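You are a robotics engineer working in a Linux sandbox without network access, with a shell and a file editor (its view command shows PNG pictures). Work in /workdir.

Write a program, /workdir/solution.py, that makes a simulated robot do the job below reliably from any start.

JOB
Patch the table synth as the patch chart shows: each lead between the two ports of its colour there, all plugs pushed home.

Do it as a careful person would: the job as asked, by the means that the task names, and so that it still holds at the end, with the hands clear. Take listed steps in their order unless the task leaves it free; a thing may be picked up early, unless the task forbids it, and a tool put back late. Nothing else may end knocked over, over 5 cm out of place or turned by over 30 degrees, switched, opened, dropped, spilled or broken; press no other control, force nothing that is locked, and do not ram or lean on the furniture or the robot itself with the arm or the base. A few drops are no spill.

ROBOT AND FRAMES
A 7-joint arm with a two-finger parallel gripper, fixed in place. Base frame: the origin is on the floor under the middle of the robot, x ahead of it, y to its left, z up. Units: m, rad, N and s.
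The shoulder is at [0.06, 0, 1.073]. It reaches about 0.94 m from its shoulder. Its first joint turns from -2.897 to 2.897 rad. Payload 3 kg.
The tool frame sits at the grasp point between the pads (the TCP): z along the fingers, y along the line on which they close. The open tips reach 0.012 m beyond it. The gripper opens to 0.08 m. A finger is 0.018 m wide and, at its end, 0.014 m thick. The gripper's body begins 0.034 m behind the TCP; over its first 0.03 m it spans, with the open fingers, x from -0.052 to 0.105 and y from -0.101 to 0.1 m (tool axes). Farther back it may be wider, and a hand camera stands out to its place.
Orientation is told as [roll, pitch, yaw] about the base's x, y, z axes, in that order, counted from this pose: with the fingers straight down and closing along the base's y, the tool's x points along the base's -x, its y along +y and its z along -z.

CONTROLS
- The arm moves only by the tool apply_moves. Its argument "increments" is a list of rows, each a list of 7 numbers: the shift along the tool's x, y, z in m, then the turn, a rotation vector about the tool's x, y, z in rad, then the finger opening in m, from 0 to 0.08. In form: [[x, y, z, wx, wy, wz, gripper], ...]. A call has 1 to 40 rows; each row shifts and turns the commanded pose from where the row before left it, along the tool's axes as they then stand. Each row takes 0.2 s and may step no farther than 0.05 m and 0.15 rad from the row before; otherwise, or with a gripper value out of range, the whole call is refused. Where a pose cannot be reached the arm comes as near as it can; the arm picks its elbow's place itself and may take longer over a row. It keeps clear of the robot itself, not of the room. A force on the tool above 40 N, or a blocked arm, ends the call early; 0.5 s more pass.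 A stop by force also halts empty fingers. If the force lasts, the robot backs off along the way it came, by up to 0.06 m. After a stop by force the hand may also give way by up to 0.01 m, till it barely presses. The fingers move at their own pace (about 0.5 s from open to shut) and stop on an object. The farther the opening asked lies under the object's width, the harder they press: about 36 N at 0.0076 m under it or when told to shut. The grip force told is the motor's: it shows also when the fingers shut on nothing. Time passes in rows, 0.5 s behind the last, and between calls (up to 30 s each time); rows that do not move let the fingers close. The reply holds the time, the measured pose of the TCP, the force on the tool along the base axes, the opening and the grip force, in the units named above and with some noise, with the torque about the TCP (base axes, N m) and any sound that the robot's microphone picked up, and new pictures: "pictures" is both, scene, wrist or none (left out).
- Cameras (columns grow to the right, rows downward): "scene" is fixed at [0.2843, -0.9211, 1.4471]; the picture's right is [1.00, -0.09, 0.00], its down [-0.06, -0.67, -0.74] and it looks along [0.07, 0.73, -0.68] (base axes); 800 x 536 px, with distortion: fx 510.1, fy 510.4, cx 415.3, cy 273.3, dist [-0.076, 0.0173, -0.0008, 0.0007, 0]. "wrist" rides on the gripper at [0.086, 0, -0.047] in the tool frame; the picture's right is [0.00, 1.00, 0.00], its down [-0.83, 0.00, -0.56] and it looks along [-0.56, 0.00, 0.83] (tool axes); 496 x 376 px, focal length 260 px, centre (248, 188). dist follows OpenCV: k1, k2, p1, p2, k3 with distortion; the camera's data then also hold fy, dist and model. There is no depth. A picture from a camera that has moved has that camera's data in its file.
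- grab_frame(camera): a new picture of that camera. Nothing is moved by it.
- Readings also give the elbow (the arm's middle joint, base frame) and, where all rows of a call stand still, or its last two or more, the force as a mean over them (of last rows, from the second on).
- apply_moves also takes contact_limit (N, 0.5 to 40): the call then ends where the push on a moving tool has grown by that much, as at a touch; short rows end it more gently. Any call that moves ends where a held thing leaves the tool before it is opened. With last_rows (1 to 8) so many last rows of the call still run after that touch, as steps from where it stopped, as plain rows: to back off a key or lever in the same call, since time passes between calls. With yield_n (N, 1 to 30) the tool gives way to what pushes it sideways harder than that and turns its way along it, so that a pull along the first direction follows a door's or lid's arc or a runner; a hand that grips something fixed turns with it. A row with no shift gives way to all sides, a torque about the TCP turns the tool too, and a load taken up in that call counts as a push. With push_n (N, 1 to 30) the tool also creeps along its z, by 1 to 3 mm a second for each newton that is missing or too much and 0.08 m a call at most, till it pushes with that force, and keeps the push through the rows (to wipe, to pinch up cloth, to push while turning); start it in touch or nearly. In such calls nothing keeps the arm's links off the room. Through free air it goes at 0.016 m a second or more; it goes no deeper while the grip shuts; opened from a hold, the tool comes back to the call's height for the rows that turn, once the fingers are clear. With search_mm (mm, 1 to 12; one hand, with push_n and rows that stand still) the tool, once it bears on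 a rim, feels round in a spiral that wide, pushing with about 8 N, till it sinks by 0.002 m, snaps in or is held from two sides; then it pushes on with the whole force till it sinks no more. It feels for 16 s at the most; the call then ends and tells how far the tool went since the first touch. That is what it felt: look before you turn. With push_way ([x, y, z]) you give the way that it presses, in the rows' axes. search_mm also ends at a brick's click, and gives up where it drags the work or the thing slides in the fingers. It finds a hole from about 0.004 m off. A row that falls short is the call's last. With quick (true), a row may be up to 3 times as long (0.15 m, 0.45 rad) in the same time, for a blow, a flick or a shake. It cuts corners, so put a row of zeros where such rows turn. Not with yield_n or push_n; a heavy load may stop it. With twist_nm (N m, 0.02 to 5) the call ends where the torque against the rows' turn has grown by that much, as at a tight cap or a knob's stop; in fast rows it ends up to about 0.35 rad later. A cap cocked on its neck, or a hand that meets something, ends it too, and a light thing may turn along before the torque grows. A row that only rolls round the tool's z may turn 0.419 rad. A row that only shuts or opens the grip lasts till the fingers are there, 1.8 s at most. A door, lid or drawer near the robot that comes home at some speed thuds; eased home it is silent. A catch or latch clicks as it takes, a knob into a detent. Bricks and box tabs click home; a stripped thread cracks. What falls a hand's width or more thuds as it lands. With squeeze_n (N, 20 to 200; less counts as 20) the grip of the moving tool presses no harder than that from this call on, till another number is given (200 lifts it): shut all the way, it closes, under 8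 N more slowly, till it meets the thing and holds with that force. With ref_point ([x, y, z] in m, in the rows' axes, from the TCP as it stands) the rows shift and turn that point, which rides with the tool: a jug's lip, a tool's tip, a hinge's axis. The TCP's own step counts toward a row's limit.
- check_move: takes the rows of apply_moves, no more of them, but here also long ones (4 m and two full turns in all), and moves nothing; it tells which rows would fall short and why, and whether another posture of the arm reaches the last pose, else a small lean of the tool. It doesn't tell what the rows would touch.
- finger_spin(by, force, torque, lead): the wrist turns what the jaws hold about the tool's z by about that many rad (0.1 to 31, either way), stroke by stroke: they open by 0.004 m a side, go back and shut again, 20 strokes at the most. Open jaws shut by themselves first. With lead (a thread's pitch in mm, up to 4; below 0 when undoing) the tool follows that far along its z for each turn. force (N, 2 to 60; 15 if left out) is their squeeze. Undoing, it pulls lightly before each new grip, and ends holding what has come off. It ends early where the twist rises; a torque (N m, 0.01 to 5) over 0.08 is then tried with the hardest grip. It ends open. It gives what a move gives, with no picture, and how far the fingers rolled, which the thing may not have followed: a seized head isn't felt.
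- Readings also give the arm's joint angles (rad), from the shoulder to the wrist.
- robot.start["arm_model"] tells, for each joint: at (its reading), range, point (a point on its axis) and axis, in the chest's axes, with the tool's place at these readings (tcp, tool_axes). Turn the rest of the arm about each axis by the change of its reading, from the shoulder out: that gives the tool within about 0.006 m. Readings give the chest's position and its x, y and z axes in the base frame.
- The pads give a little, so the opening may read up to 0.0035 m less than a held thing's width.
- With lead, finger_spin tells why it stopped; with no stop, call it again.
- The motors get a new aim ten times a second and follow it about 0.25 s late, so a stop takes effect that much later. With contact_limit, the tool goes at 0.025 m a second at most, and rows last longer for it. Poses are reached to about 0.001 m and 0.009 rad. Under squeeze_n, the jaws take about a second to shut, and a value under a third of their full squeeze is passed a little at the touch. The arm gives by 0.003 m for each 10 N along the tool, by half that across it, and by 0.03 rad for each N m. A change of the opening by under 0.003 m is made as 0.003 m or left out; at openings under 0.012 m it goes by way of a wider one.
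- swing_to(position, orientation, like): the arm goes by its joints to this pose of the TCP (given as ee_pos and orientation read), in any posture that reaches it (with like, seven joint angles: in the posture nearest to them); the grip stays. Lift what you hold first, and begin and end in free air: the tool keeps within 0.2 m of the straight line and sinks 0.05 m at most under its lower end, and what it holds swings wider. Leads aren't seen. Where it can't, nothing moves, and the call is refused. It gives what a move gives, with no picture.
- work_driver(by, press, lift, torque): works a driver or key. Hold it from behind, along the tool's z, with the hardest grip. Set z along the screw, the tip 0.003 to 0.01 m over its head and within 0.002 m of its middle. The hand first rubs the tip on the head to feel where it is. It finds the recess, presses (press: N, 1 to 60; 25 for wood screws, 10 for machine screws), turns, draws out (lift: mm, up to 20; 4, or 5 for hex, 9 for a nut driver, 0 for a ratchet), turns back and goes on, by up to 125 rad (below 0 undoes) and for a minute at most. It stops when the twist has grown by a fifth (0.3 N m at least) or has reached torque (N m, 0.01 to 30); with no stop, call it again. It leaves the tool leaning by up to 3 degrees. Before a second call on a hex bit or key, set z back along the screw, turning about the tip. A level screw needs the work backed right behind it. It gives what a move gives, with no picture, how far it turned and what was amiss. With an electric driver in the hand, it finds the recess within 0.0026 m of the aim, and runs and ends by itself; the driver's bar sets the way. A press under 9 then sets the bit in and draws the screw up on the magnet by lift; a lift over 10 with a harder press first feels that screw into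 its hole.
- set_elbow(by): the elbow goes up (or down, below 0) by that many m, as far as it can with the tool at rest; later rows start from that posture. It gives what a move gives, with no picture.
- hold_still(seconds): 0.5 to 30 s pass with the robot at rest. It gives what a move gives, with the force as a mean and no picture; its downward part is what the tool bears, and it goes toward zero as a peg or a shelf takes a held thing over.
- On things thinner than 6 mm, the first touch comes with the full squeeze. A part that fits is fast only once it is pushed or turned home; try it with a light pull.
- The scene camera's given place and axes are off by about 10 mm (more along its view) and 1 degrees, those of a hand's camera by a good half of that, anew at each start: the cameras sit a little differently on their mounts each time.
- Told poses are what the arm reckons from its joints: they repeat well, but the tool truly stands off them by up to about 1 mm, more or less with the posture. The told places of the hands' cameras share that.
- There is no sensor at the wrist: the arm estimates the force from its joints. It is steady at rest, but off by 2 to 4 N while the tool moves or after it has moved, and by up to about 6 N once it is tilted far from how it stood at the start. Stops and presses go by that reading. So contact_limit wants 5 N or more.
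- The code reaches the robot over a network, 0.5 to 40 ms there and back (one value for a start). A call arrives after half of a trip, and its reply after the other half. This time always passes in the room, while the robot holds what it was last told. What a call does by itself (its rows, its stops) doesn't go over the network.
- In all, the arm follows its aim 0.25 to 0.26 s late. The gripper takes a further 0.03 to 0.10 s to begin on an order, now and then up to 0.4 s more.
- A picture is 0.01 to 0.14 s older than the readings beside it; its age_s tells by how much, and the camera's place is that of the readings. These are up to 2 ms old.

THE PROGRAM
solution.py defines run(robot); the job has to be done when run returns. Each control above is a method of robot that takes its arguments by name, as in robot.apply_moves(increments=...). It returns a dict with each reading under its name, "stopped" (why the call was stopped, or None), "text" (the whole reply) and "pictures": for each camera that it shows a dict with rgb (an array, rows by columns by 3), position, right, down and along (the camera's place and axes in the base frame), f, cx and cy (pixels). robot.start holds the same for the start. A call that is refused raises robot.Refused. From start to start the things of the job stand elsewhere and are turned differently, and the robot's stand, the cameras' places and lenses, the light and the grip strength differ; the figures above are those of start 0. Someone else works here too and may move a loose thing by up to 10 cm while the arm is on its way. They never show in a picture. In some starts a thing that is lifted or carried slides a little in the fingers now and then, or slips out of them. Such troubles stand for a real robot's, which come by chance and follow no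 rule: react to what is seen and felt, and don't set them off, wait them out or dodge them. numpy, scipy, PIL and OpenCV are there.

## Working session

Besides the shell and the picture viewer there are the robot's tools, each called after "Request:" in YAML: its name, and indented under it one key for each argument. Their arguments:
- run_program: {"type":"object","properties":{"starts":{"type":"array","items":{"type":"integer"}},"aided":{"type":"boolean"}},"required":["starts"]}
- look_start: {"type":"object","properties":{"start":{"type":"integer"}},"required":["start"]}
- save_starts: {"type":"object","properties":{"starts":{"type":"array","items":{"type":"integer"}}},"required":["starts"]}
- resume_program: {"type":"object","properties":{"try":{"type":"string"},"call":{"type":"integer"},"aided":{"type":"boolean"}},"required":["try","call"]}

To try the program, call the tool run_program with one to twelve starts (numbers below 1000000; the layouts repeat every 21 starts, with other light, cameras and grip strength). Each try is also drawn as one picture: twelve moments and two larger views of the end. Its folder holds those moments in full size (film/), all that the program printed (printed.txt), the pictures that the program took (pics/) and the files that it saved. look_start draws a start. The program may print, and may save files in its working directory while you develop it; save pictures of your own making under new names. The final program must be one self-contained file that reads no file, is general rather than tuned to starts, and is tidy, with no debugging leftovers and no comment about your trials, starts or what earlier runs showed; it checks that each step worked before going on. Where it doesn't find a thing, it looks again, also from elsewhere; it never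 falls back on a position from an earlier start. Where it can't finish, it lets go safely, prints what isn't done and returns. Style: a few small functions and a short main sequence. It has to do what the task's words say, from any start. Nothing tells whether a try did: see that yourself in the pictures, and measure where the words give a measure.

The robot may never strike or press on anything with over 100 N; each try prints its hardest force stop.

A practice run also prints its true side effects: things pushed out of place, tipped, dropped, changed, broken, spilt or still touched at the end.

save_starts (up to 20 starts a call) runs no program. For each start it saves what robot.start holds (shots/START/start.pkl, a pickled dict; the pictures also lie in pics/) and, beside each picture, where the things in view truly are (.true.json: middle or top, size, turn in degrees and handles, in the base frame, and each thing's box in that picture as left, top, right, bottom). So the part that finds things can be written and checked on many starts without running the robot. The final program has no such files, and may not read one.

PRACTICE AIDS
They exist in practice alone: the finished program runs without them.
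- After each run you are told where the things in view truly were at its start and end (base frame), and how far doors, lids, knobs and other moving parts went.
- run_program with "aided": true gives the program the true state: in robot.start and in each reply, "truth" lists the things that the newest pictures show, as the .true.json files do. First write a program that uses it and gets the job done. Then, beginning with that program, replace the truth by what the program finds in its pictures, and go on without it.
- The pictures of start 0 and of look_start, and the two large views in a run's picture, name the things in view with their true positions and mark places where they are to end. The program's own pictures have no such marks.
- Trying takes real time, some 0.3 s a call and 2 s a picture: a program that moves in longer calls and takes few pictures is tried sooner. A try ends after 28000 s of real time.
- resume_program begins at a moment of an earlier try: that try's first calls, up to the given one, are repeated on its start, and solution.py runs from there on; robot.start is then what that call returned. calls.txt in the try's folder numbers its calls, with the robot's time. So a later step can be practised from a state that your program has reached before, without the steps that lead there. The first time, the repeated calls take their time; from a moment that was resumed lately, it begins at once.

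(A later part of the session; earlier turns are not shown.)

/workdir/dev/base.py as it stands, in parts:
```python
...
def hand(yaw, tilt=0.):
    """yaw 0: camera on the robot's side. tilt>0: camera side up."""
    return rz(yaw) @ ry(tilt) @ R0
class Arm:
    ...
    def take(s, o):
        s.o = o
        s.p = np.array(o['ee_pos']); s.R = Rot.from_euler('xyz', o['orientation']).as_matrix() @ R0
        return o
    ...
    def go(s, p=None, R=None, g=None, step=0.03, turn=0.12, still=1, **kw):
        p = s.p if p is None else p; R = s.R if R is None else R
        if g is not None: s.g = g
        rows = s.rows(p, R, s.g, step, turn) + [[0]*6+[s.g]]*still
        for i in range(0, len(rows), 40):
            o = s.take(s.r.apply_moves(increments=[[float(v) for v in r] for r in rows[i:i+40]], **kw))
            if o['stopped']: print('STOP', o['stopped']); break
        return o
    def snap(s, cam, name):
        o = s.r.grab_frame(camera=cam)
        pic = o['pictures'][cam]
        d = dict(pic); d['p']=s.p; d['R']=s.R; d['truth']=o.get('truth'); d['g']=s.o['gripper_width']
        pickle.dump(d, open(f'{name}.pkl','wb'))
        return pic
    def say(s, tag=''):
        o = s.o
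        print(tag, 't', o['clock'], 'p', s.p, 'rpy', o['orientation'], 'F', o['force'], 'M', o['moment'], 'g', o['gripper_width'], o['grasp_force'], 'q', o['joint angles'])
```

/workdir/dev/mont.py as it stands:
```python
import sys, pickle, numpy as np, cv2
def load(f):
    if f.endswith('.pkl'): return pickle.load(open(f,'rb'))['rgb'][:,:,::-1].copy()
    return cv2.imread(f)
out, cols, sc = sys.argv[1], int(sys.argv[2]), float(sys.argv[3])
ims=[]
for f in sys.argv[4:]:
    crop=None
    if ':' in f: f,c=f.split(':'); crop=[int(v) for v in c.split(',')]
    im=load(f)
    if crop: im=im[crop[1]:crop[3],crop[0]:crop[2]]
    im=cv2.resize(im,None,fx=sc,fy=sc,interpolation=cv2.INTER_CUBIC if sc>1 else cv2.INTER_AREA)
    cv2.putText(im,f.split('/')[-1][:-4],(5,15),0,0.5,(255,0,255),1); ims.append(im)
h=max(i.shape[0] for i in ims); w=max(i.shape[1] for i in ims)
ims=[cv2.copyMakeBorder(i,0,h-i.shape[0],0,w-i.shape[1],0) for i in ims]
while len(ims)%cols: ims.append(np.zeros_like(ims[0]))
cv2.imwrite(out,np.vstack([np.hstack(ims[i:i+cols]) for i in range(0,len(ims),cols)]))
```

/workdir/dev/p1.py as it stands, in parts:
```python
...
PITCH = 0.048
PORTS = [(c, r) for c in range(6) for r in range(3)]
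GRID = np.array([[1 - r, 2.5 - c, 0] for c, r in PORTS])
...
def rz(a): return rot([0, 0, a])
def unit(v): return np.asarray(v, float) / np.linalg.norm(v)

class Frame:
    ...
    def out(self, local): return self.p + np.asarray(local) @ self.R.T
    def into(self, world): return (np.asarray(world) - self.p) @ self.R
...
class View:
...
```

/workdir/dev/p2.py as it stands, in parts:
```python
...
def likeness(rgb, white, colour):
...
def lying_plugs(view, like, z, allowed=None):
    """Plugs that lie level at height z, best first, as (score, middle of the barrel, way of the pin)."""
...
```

View /workdir/v/a.png

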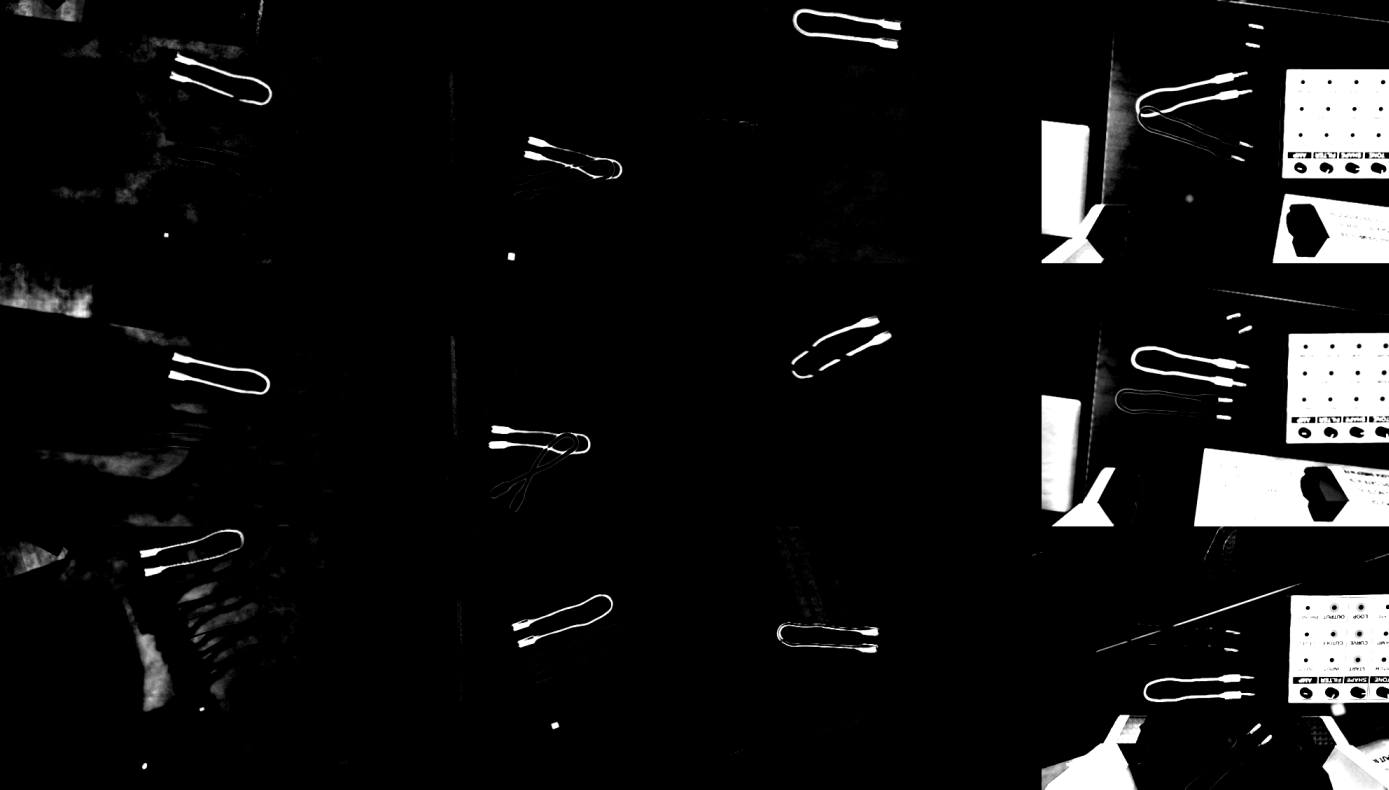

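```bash
cd /workdir; cat > dev/e6.py <<'EOF'
def look_pose(target, dist, yaw, tilt):
    R = hand(yaw, tilt)
    return np.asarray(target) - R @ (np.array([0.086,0,-0.047]) + dist*unit([-0.50,0,0.866])), R
def settle(a,p,R,**kw):
    a.go(p,R,**kw); a.go(p,R)
def run(robot):
    a = Arm(robot)
    panel=Frame([0.4262,-0.2019,0.774],rz(0.0653)); fix=np.array([-0.0038,-0.008,0.0147,0.0007,-0.0002,-0.0098]); table=0.73
    white=np.array([225,225,218])
    print(robot.check_move(increments=[[0,0,0,0,0,1.0,0.05],[0,0,0,0,0,3.0,0.05],[0.5,0,0.6,0,0,0,0.05]]))
    n=0
    for colour,side,ports in (('yellow',-1,[(2,0),(1,1)]),('white',-1,[(5,0),(4,2)]),('purple',-1,[(4,1),(0,1)])):
      for port in ports:
        n+=1; tag=f'{n}{colour[:3]}'
        a.go([*a.p[:2],1.0])
        a.go(*look_pose(panel.out([0.02,side*0.26,-0.04]),0.36,panel.yaw-1.57,0.5),g=0.08)
        v=View(a.snap('wrist',tag+'_a'),fix); a.snap('scene',tag+'_as')
        ok=lambda P: (abs(panel.into(P)[...,1])>0.19)&(panel.into(P)[...,0]<0.17)&(abs(panel.into(P)[...,1])<0.5)
        f=lying_plugs(v,likeness(v.rgb,white,colour),table+0.007,ok); print(tag,[(round(s,2),m,d) for s,m,d in f[:3]])
        s,m,d=f[0]
        yaw=np.arctan2(-d[1],-d[0]); A=np.radians(45)
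        a.go(m+[0,0,0.07],hand(yaw,A),g=0.024)
        v=View(a.snap('wrist',tag+'_b'),fix)
        f=lying_plugs(v,likeness(v.rgb,white,colour),table+0.007,lambda P: np.linalg.norm(P-m,axis=-1)<0.02); s,m,d=f[0]; print(' close',s,m,d)
        yaw=np.arctan2(-d[1],-d[0])
        G=m-d*0.008; T=G-d*0.002+[0,0,0.0085]; gl=hand(yaw,A).T@(G-T)
        settle(a,T+[0,0,0.02],hand(yaw,A)); a.go(T,hand(yaw,A),step=0.005,contact_limit=8); a.say(' down')
        a.go(g=0.0, still=5, squeeze_n=20)
        b0=np.radians([25,35,25,15,25,25][n-1]); P=np.array([*m[:2],table]); L=0.055
        def arc(b,th,up): 
            R=hand(yaw,-th); return P-d*L*np.sin(b)+[0,0,L*np.cos(b)+up]-R@gl, R
        a.go(a.p+[0,0,0.04])
        a.go(*arc(b0,A-b0,0.008)); a.go(*arc(b0,A-b0,-0.006),step=0.004,contact_limit=6); a.say(' touch'); 
        rows=[];p,R=a.p,a.R; up=a.p[2]-arc(b0,A-b0,0)[0][2]; print(' up',up)
        for k in np.linspace(1,0,10):
            p1,R1=arc(b0*k,(A-b0)*k,up-0.003); rows+=a.rows(p1,R1,0.0,p0=p,R0_=R); p,R=p1,R1
        a.take(robot.apply_moves(increments=[[float(x) for x in r] for r in rows+[[0]*7]*2])); a.say(' piv')
        a.go(a.p+[0,0,0.12],squeeze_n=200)
        hole=panel.out(GRID[PORTS.index(port)]*PITCH); tip=gl+[0,0,L]; R=hand(yaw,0)
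        a.go(hole+[0,0,0.075]-R@tip,R)
        settle(a,hole+[0,0,0.008]-R@tip,R); a.snap('wrist',tag+'_c'); a.say(' over')
        a.go(hole+[0,0,-0.032]-R@tip,R,step=0.004,contact_limit=6); a.say(' in'); print(' depth',hole[2]-(a.p+R@tip)[2])
        a.take(robot.apply_moves(increments=[[0]*7]*3,push_n=28,search_mm=5)); print(a.o['stopped'],'|',a.o['text'].split('\n')[-1]); a.say(' pushed'); print(' depth',hole[2]-(a.p+R@tip)[2], (a.p+R@tip-hole))
        a.snap('wrist',tag+'_d')
        a.go(g=0.026,still=3); a.go(a.p+[0,0,0.1],step=0.02); a.say(' out')
    a.snap('scene','end')
EOF
cat dev/base.py dev/p1.py dev/p2.py dev/e6.py > solution.py
```

```text
(no output)
```

Request:
run_program:
  starts: [0]

```text
start 0: the program crashed; ended at 43 s after 29 calls; force stops 0; side effects: none; picture: runs/009_start0/film.png
truly, at the start (base frame, m): red lead middle [0.458, 0.152, 0.733]; red plug middle [0.461, 0.03, 0.737], turned 19.0 degrees; red plug middle [0.497, 0.036, 0.737], turned 24.0 degrees; yellow lead middle [0.321, -0.586, 0.733]; yellow plug middle [0.312, -0.464, 0.737], turned 168.0 degrees; yellow plug middle [0.348, -0.466, 0.737], turned 45.0 degrees; orange lead middle [0.313, 0.221, 0.733]; orange plug middle [0.305, 0.098, 0.737], turned 174.0 degrees; orange plug middle [0.341, 0.101, 0.737], turned 150.0 degrees; purple lead middle [0.566, -0.544, 0.733]; purple plug middle [0.506, -0.437, 0.737], turned -167.0 degrees; purple plug middle [0.539, -0.424, 0.737], turned 70.0 degrees; blue lead middle [0.575, 0.206, 0.733]; blue plug middle [0.575, 0.083, 0.737], turned 25.0 degrees; blue plug middle [0.61, 0.088, 0.737], turned 175.0 degrees; green lead middle [0.414, 0.228, 0.735]
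truly, at the end (base frame, m): red lead middle [0.458, 0.152, 0.733]; red plug middle [0.461, 0.03, 0.737], turned 19.0 degrees; red plug middle [0.497, 0.036, 0.737], turned 24.0 degrees; yellow lead middle [0.509, -0.318, 0.769]; yellow plug middle [0.473, -0.165, 0.781], turned -152.0 degrees; yellow plug middle [0.373, -0.374, 0.737], turned -82.0 degrees; orange lead middle [0.313, 0.221, 0.733]; orange plug middle [0.305, 0.098, 0.737], turned 174.0 degrees; orange plug middle [0.341, 0.101, 0.737], turned 150.0 degrees; purple lead middle [0.566, -0.544, 0.733]; purple plug middle [0.506, -0.437, 0.737], turned -167.0 degrees; purple plug middle [0.539, -0.424, 0.737], turned 70.0 degrees; blue lead middle [0.575, 0.206, 0.733]; green lead middle [0.414, 0.228, 0.735]; green plug middle [0.384, 0.106, 0.737], turned 173.0 degrees; green plug middle [0.422, 0.108, 0.737], turned 177.0 degrees
]), array([0.1374, 0.9905, 0.    ])), (0.78, array([ 0.3479, -0.4793,  0.737 ]), array([0.1606, 0.987 , 0.    ])), (0.5, array([ 0.3043, -0.6443,  0.737 ]), array([ 0.0449, -0.999 ,  0.    ]))]
 close 0.79347428377223 [ 0.3105 -0.4747  0.737 ] [0.0592 0.9982 0.    ]
 down t 11.3 p [ 0.3105 -0.4853  0.7447] rpy [0.004, 0.784, -1.627] F [1.2, 2.6, 0.6] M [-0.09, 0.17, 0.2] g 0.0241 0.1 q [-1.201, 0.934, 0.002, 1.518, 0.302, 1.433, 0.271]
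STOP stopped in row 5: the force on the tool changed by as much as was asked; the commanded pose now lies on the row's line, as far along as the tool got
 touch t 18.8 p [ 0.3093 -0.4925  0.785 ] rpy [-0.004, -0.345, -1.623] F [1.5, 0.0, -0.5] M [-0.22, 0.21, -0.11] g 0.0126 19.4 q [-0.642, 0.565, -0.407, 2.358, -0.005, -0.017, 0.668]
 up -0.0002517990858849073
 piv t 21.7 p [ 0.311  -0.4696  0.7898] rpy [0.003, 0.0, -1.63] F [0.0, 1.5, -0.4] M [-0.53, -0.28, 0.13] g 0.0126 20.1 q [-0.963, 0.475, -0.103, 2.264, 0.127, 0.407, 0.459]
 over t 28.6 p [ 0.4726 -0.1708  0.8446] rpy [0.0, 0.002, -1.63] F [0.2, 0.9, 0.8] M [-0.44, 0.0, -0.08] g 0.0126 36.3 q [-0.572, 0.162, 0.168, 2.578, -0.065, 0.405, 1.285]
STOP stopped in row 10: the force on the tool changed by as much as was asked; the commanded pose now lies on the row's line, as far along as the tool got
 in t 31.2 p [ 0.4732 -0.1706  0.8146] rpy [-0.003, 0.0, -1.632] F [1.0, 0.0, -0.8] M [-0.24, 0.01, 0.06] g 0.0124 35.9 q [-0.548, 0.253, 0.136, 2.562, -0.108, 0.333, 1.319]
 depth 0.02182462120245876
stopped in row 3: it sank and bears again, or is held from two sides; the commanded pose is now the measured one | stopped in row 3: it sank and bears again, or is held from two sides; the commanded pose is now the measured one
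 pushed t 35.2 p [ 0.4738 -0.1736  0.7868] rpy [0.0, 0.058, -1.613] F [0.5, 0.7, 0.4] M [-0.29, 0.08, -0.2] g 0.0128 36.0 q [-0.618, 0.347, 0.188, 2.531, -0.038, 0.291, 1.21]
 depth 0.049624621202458696 [ 0.001  -0.0034 -0.0496]
 out t 38.5 p [ 0.475  -0.1739  0.8865] rpy [0.0, 0.058, -1.613] F [0.7, 1.5, 0.4] M [-0.5, -0.02, -0.2] g 0.0258 0.2 q [-0.642, 0.058, 0.236, 2.552, 0.075, 0.555, 1.141]
2yel []
Traceback (most recent call last):
  File "solution.py", line 313, in run
    s,m,d=f[0]
          ~^^^
IndexError: list index out of range
```

```bash
cd /workdir; R=runs/009_start0; head -c 1800 $R/printed.txt; python3 dev/mont.py v/a.png 3 1.1 $R/1yel_b.pkl $R/1yel_c.pkl $R/1yel_d.pkl $R/2yel_a.pkl $R/2yel_as.pkl:250,130,746,506
```

```text
{'stopped': None, 'text': 'would fall short: row 3 (row 3: joint 2, 7 at its end (1 is at the shoulder); short by 0.611 m and 0.017 rad; no clear posture reaches the last pose from here)', 'would fall short': 'row 3 (row 3: joint 2, 7 at its end (1 is at the shoulder); short by 0.611 m and 0.017 rad; no clear posture reaches the last pose from here)', 'pictures': {}}
1yel [(0.86, array([ 0.3123, -0.4758,  0.737 ]), array([0.1374, 0.9905, 0.    ])), (0.78, array([ 0.3479, -0.4793,  0.737 ]), array([0.1606, 0.987 , 0.    ])), (0.5, array([ 0.3043, -0.6443,  0.737 ]), array([ 0.0449, -0.999 ,  0.    ]))]
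 close 0.79347428377223 [ 0.3105 -0.4747  0.737 ] [0.0592 0.9982 0.    ]
 down t 11.3 p [ 0.3105 -0.4853  0.7447] rpy [0.004, 0.784, -1.627] F [1.2, 2.6, 0.6] M [-0.09, 0.17, 0.2] g 0.0241 0.1 q [-1.201, 0.934, 0.002, 1.518, 0.302, 1.433, 0.271]
STOP stopped in row 5: the force on the tool changed by as much as was asked; the commanded pose now lies on the row's line, as far along as the tool got
 touch t 18.8 p [ 0.3093 -0.4925  0.785 ] rpy [-0.004, -0.345, -1.623] F [1.5, 0.0, -0.5] M [-0.22, 0.21, -0.11] g 0.0126 19.4 q [-0.642, 0.565, -0.407, 2.358, -0.005, -0.017, 0.668]
 up -0.0002517990858849073
 piv t 21.7 p [ 0.311  -0.4696  0.7898] rpy [0.003, 0.0, -1.63] F [0.0, 1.5, -0.4] M [-0.53, -0.28, 0.13] g 0.0126 20.1 q [-0.963, 0.475, -0.103, 2.264, 0.127, 0.407, 0.459]
 over t 28.6 p [ 0.4726 -0.1708  0.8446] rpy [0.0, 0.002, -1.63] F [0.2, 0.9, 0.8] M [-0.44, 0.0, -0.08] g 0.0126 36.3 q [-0.572, 0.162, 0.168, 2.578, -0.065, 0.405, 1.285]
STOP stopped in row 10: the force on the tool changed by as much as was asked; the commanded pose now lies on the row's line, as far along as the tool got
 in t 31.2 p [ 0.4732 -0.1706  0.8146] rpy [-0.003, 0.0, -1.632] F [1.0, 0.0, -
```

View /workdir/v/a.png

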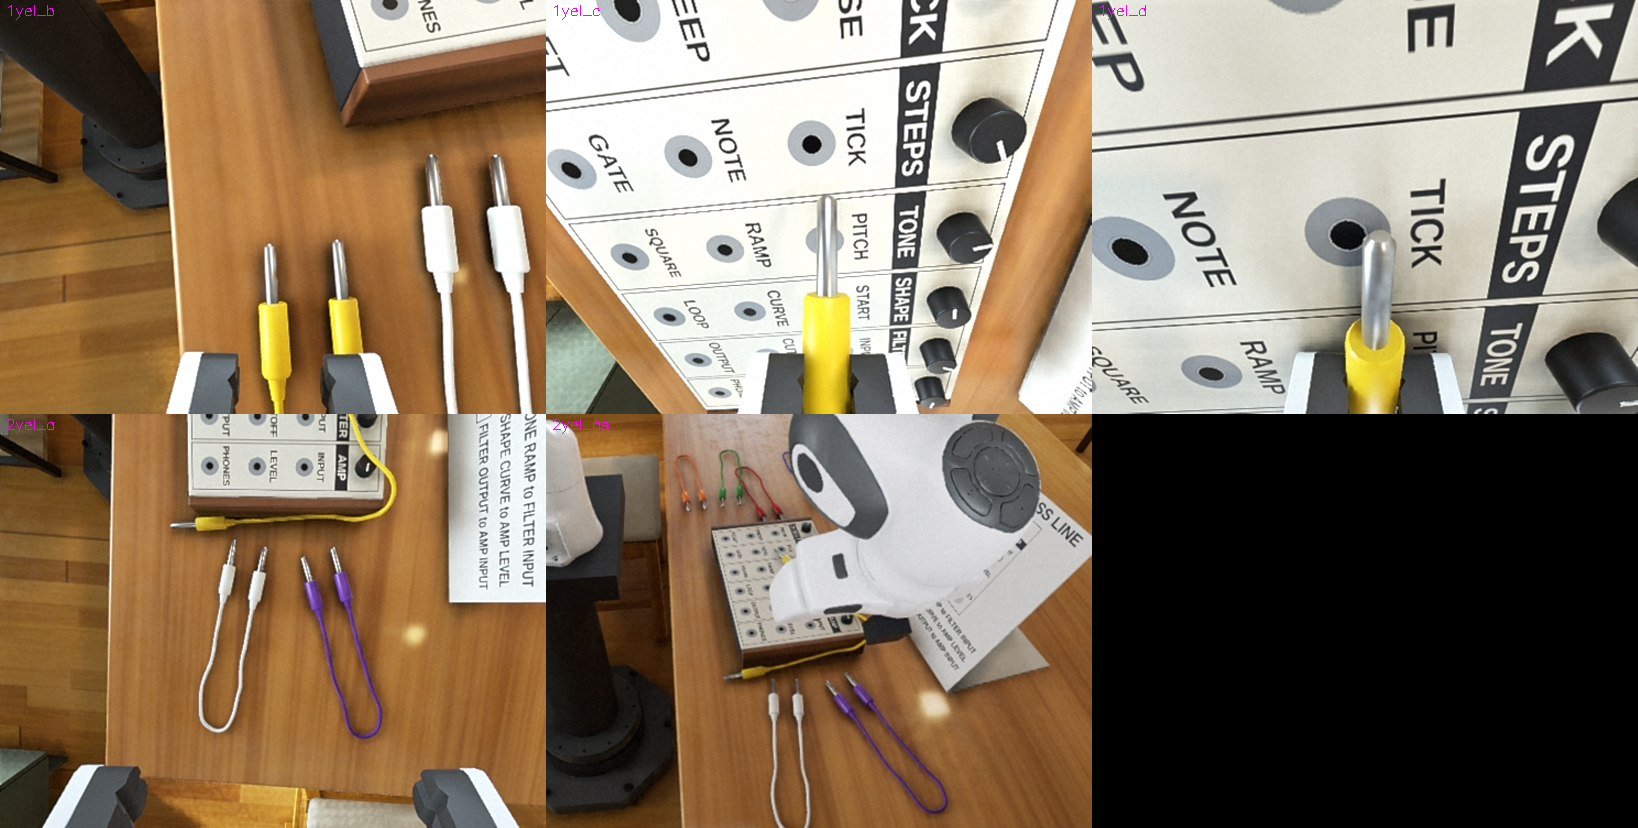

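```bash
cd /workdir; cat > dev/e7.py <<'EOF'
def tr(robot,name):
    return [(t['centre'],t.get('tilt')) for t in robot.grab_frame(camera='scene')['truth'] if name in t['name'] and 'lead' not in t['name']]
def run(robot):
    a = Arm(robot)
    T=np.array([0.311,-0.479,0.744]); R=hand(-1.63,0)
    a.go(T+[0,0,0.05],R,g=0.023); a.go(T,R,step=0.01); a.go(g=0,still=5,squeeze_n=20)
    a.go(T+[0,0,0.01],R)
    for k,dx in enumerate((0.08,0.15,0.22,0.28)):
        a.go(T+[-dx,0,0.01],R,step=0.015); a.snap('scene',f'p{k}'); print(dx,tr(robot,'yellow'))
    a.go(T+[0.0,0,0.02],R,step=0.015); a.snap('scene','p4'); print('back',tr(robot,'yellow'))
    a.go(T+[0.0,0,0.2],R,step=0.015); a.snap('scene','p5'); print('up',tr(robot,'yellow'))
    a.go(T+[0.05,0.1,0.38],R,step=0.015); a.snap('scene','p6'); print('up',tr(robot,'yellow'))
    a.go(T+[0.05,0.1,0.5],R,step=0.015); a.snap('scene','p7'); print('up',tr(robot,'yellow'))
    a.go(T+[0.05,-0.1,0.5],R,step=0.015); a.go(T+[0.05,-0.1,0.003],R,step=0.015); a.go(g=0.03,still=4); a.go(a.p+[0,0,0.2])
    # the synth's firmness
    P=np.array([0.42,-0.02,0.765]); R=hand(-1.57+0.065+3.1416,0)
    a.go([0.42,-0.3,0.95],hand(0,0)); a.go(P+[0,0,0.15],R,g=0.0); a.snap('scene','p8'); a.go(P+[0,0,0.02],R); a.go(P+[0,0,0.0],R,step=0.005,contact_limit=6); a.go(still=3); a.say('beside')
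    for k in range(9):
        a.go(a.p+[0,-0.003,0],R,step=0.003,still=3); print(a.p,a.o['force'])
    a.go(a.p+[0,0.01,0.1])
    a.go([0.42,-0.1,1.0],hand(0,0.5)); print([(t['name'],t['centre'],t.get('yaw'),t.get('size')) for t in robot.grab_frame(camera='wrist')['truth'] if 'synth' in t['name']])
EOF
cat dev/base.py dev/e7.py > solution.py
```

```text
(no output)
```

Request:
run_program:
  starts: [0]
  aided: true

```text
start 0: the program ran to its end; ended at 75 s after 50 calls; force stops 0; side effects: none; picture: runs/010_start0/film.png
truly, at the start (base frame, m): red lead middle [0.458, 0.152, 0.733]; red plug middle [0.461, 0.03, 0.737], turned 19.0 degrees; red plug middle [0.497, 0.036, 0.737], turned 24.0 degrees; yellow lead middle [0.321, -0.586, 0.733]; yellow plug middle [0.312, -0.464, 0.737], turned 168.0 degrees; yellow plug middle [0.348, -0.466, 0.737], turned 45.0 degrees; orange lead middle [0.313, 0.221, 0.733]; orange plug middle [0.305, 0.098, 0.737], turned 174.0 degrees; orange plug middle [0.341, 0.101, 0.737], turned 150.0 degrees; purple lead middle [0.566, -0.544, 0.733]; purple plug middle [0.506, -0.437, 0.737], turned -167.0 degrees; purple plug middle [0.539, -0.424, 0.737], turned 70.0 degrees; blue lead middle [0.575, 0.206, 0.733]; blue plug middle [0.575, 0.083, 0.737], turned 25.0 degrees; blue plug middle [0.61, 0.088, 0.737], turned 175.0 degrees; green lead middle [0.414, 0.228, 0.735]
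truly, at the end (base frame, m): red lead middle [0.458, 0.152, 0.733]; red plug middle [0.461, 0.03, 0.737], turned 19.0 degrees; red plug middle [0.497, 0.036, 0.737], turned 24.0 degrees; yellow lead middle [0.328, -0.693, 0.731]; yellow plug middle [0.363, -0.564, 0.738], turned 177.0 degrees; yellow plug middle [0.442, -0.64, 0.737], turned 134.0 degrees; orange lead middle [0.313, 0.221, 0.733]; orange plug middle [0.305, 0.098, 0.737], turned 174.0 degrees; orange plug middle [0.341, 0.101, 0.737], turned 150.0 degrees; purple lead middle [0.566, -0.544, 0.733]; purple plug middle [0.506, -0.437, 0.737], turned -167.0 degrees; purple plug middle [0.539, -0.424, 0.737], turned 70.0 degrees; blue lead middle [0.575, 0.206, 0.733]; blue plug middle [0.575, 0.083, 0.737], turned 25.0 degrees; blue plug middle [0.61, 0.088, 0.737], turned 175.0 degrees; green lead middle [0.414, 0.228, 0.735]
0.08 [([0.232, -0.463, 0.746], 91), ([0.348, -0.466, 0.737], 90)]
0.15 [([0.163, -0.463, 0.748], 90), ([0.348, -0.467, 0.737], 90)]
0.22 [([0.092, -0.463, 0.747], 90), ([0.331, -0.485, 0.737], 90)]
0.28 [([0.032, -0.463, 0.747], 90), ([-0.179, -0.52, 0.451], 28)]
back [([0.311, -0.463, 0.757], 90), ([0.116, -0.526, 0.455], 25)]
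up [([0.313, -0.464, 0.937], 91), ([0.208, -0.531, 0.58], 21)]
up [([0.362, -0.362, 1.117], 90), ([0.269, -0.443, 0.76], 23)]
up [([0.362, -0.363, 1.237], 90), ([0.35, -0.44, 0.868], 1)]
beside t 56.4 p [ 0.4199 -0.0198  0.7647] rpy [0.003, 0.0, 1.637] F [0.3, 0.8, -0.4] M [-0.46, -0.01, -0.1] g 0.0 9.1 q [-0.293, 0.307, 0.119, 2.773, -0.497, 0.077, -1.323]
[ 0.4204 -0.0231  0.7646] [0.2, 1.1, 0.2]
[ 0.4202 -0.026   0.7647] [0.5, 1.1, 0.0]
[ 0.4201 -0.0292  0.7646] [0.4, 0.7, -0.4]
[ 0.4205 -0.0322  0.7646] [0.6, 0.7, -0.2]
[ 0.4206 -0.0324  0.7648] [1.1, 10.0, -0.7]
[ 0.4195 -0.0335  0.7653] [-0.7, 15.8, 1.0]
[ 0.4189 -0.0352  0.766 ] [-4.2, 18.0, 3.5]
[ 0.4191 -0.0377  0.7666] [-3.4, 19.4, 4.1]
[ 0.4195 -0.041   0.7665] [-3.2, 18.8, 6.6]
[]
```

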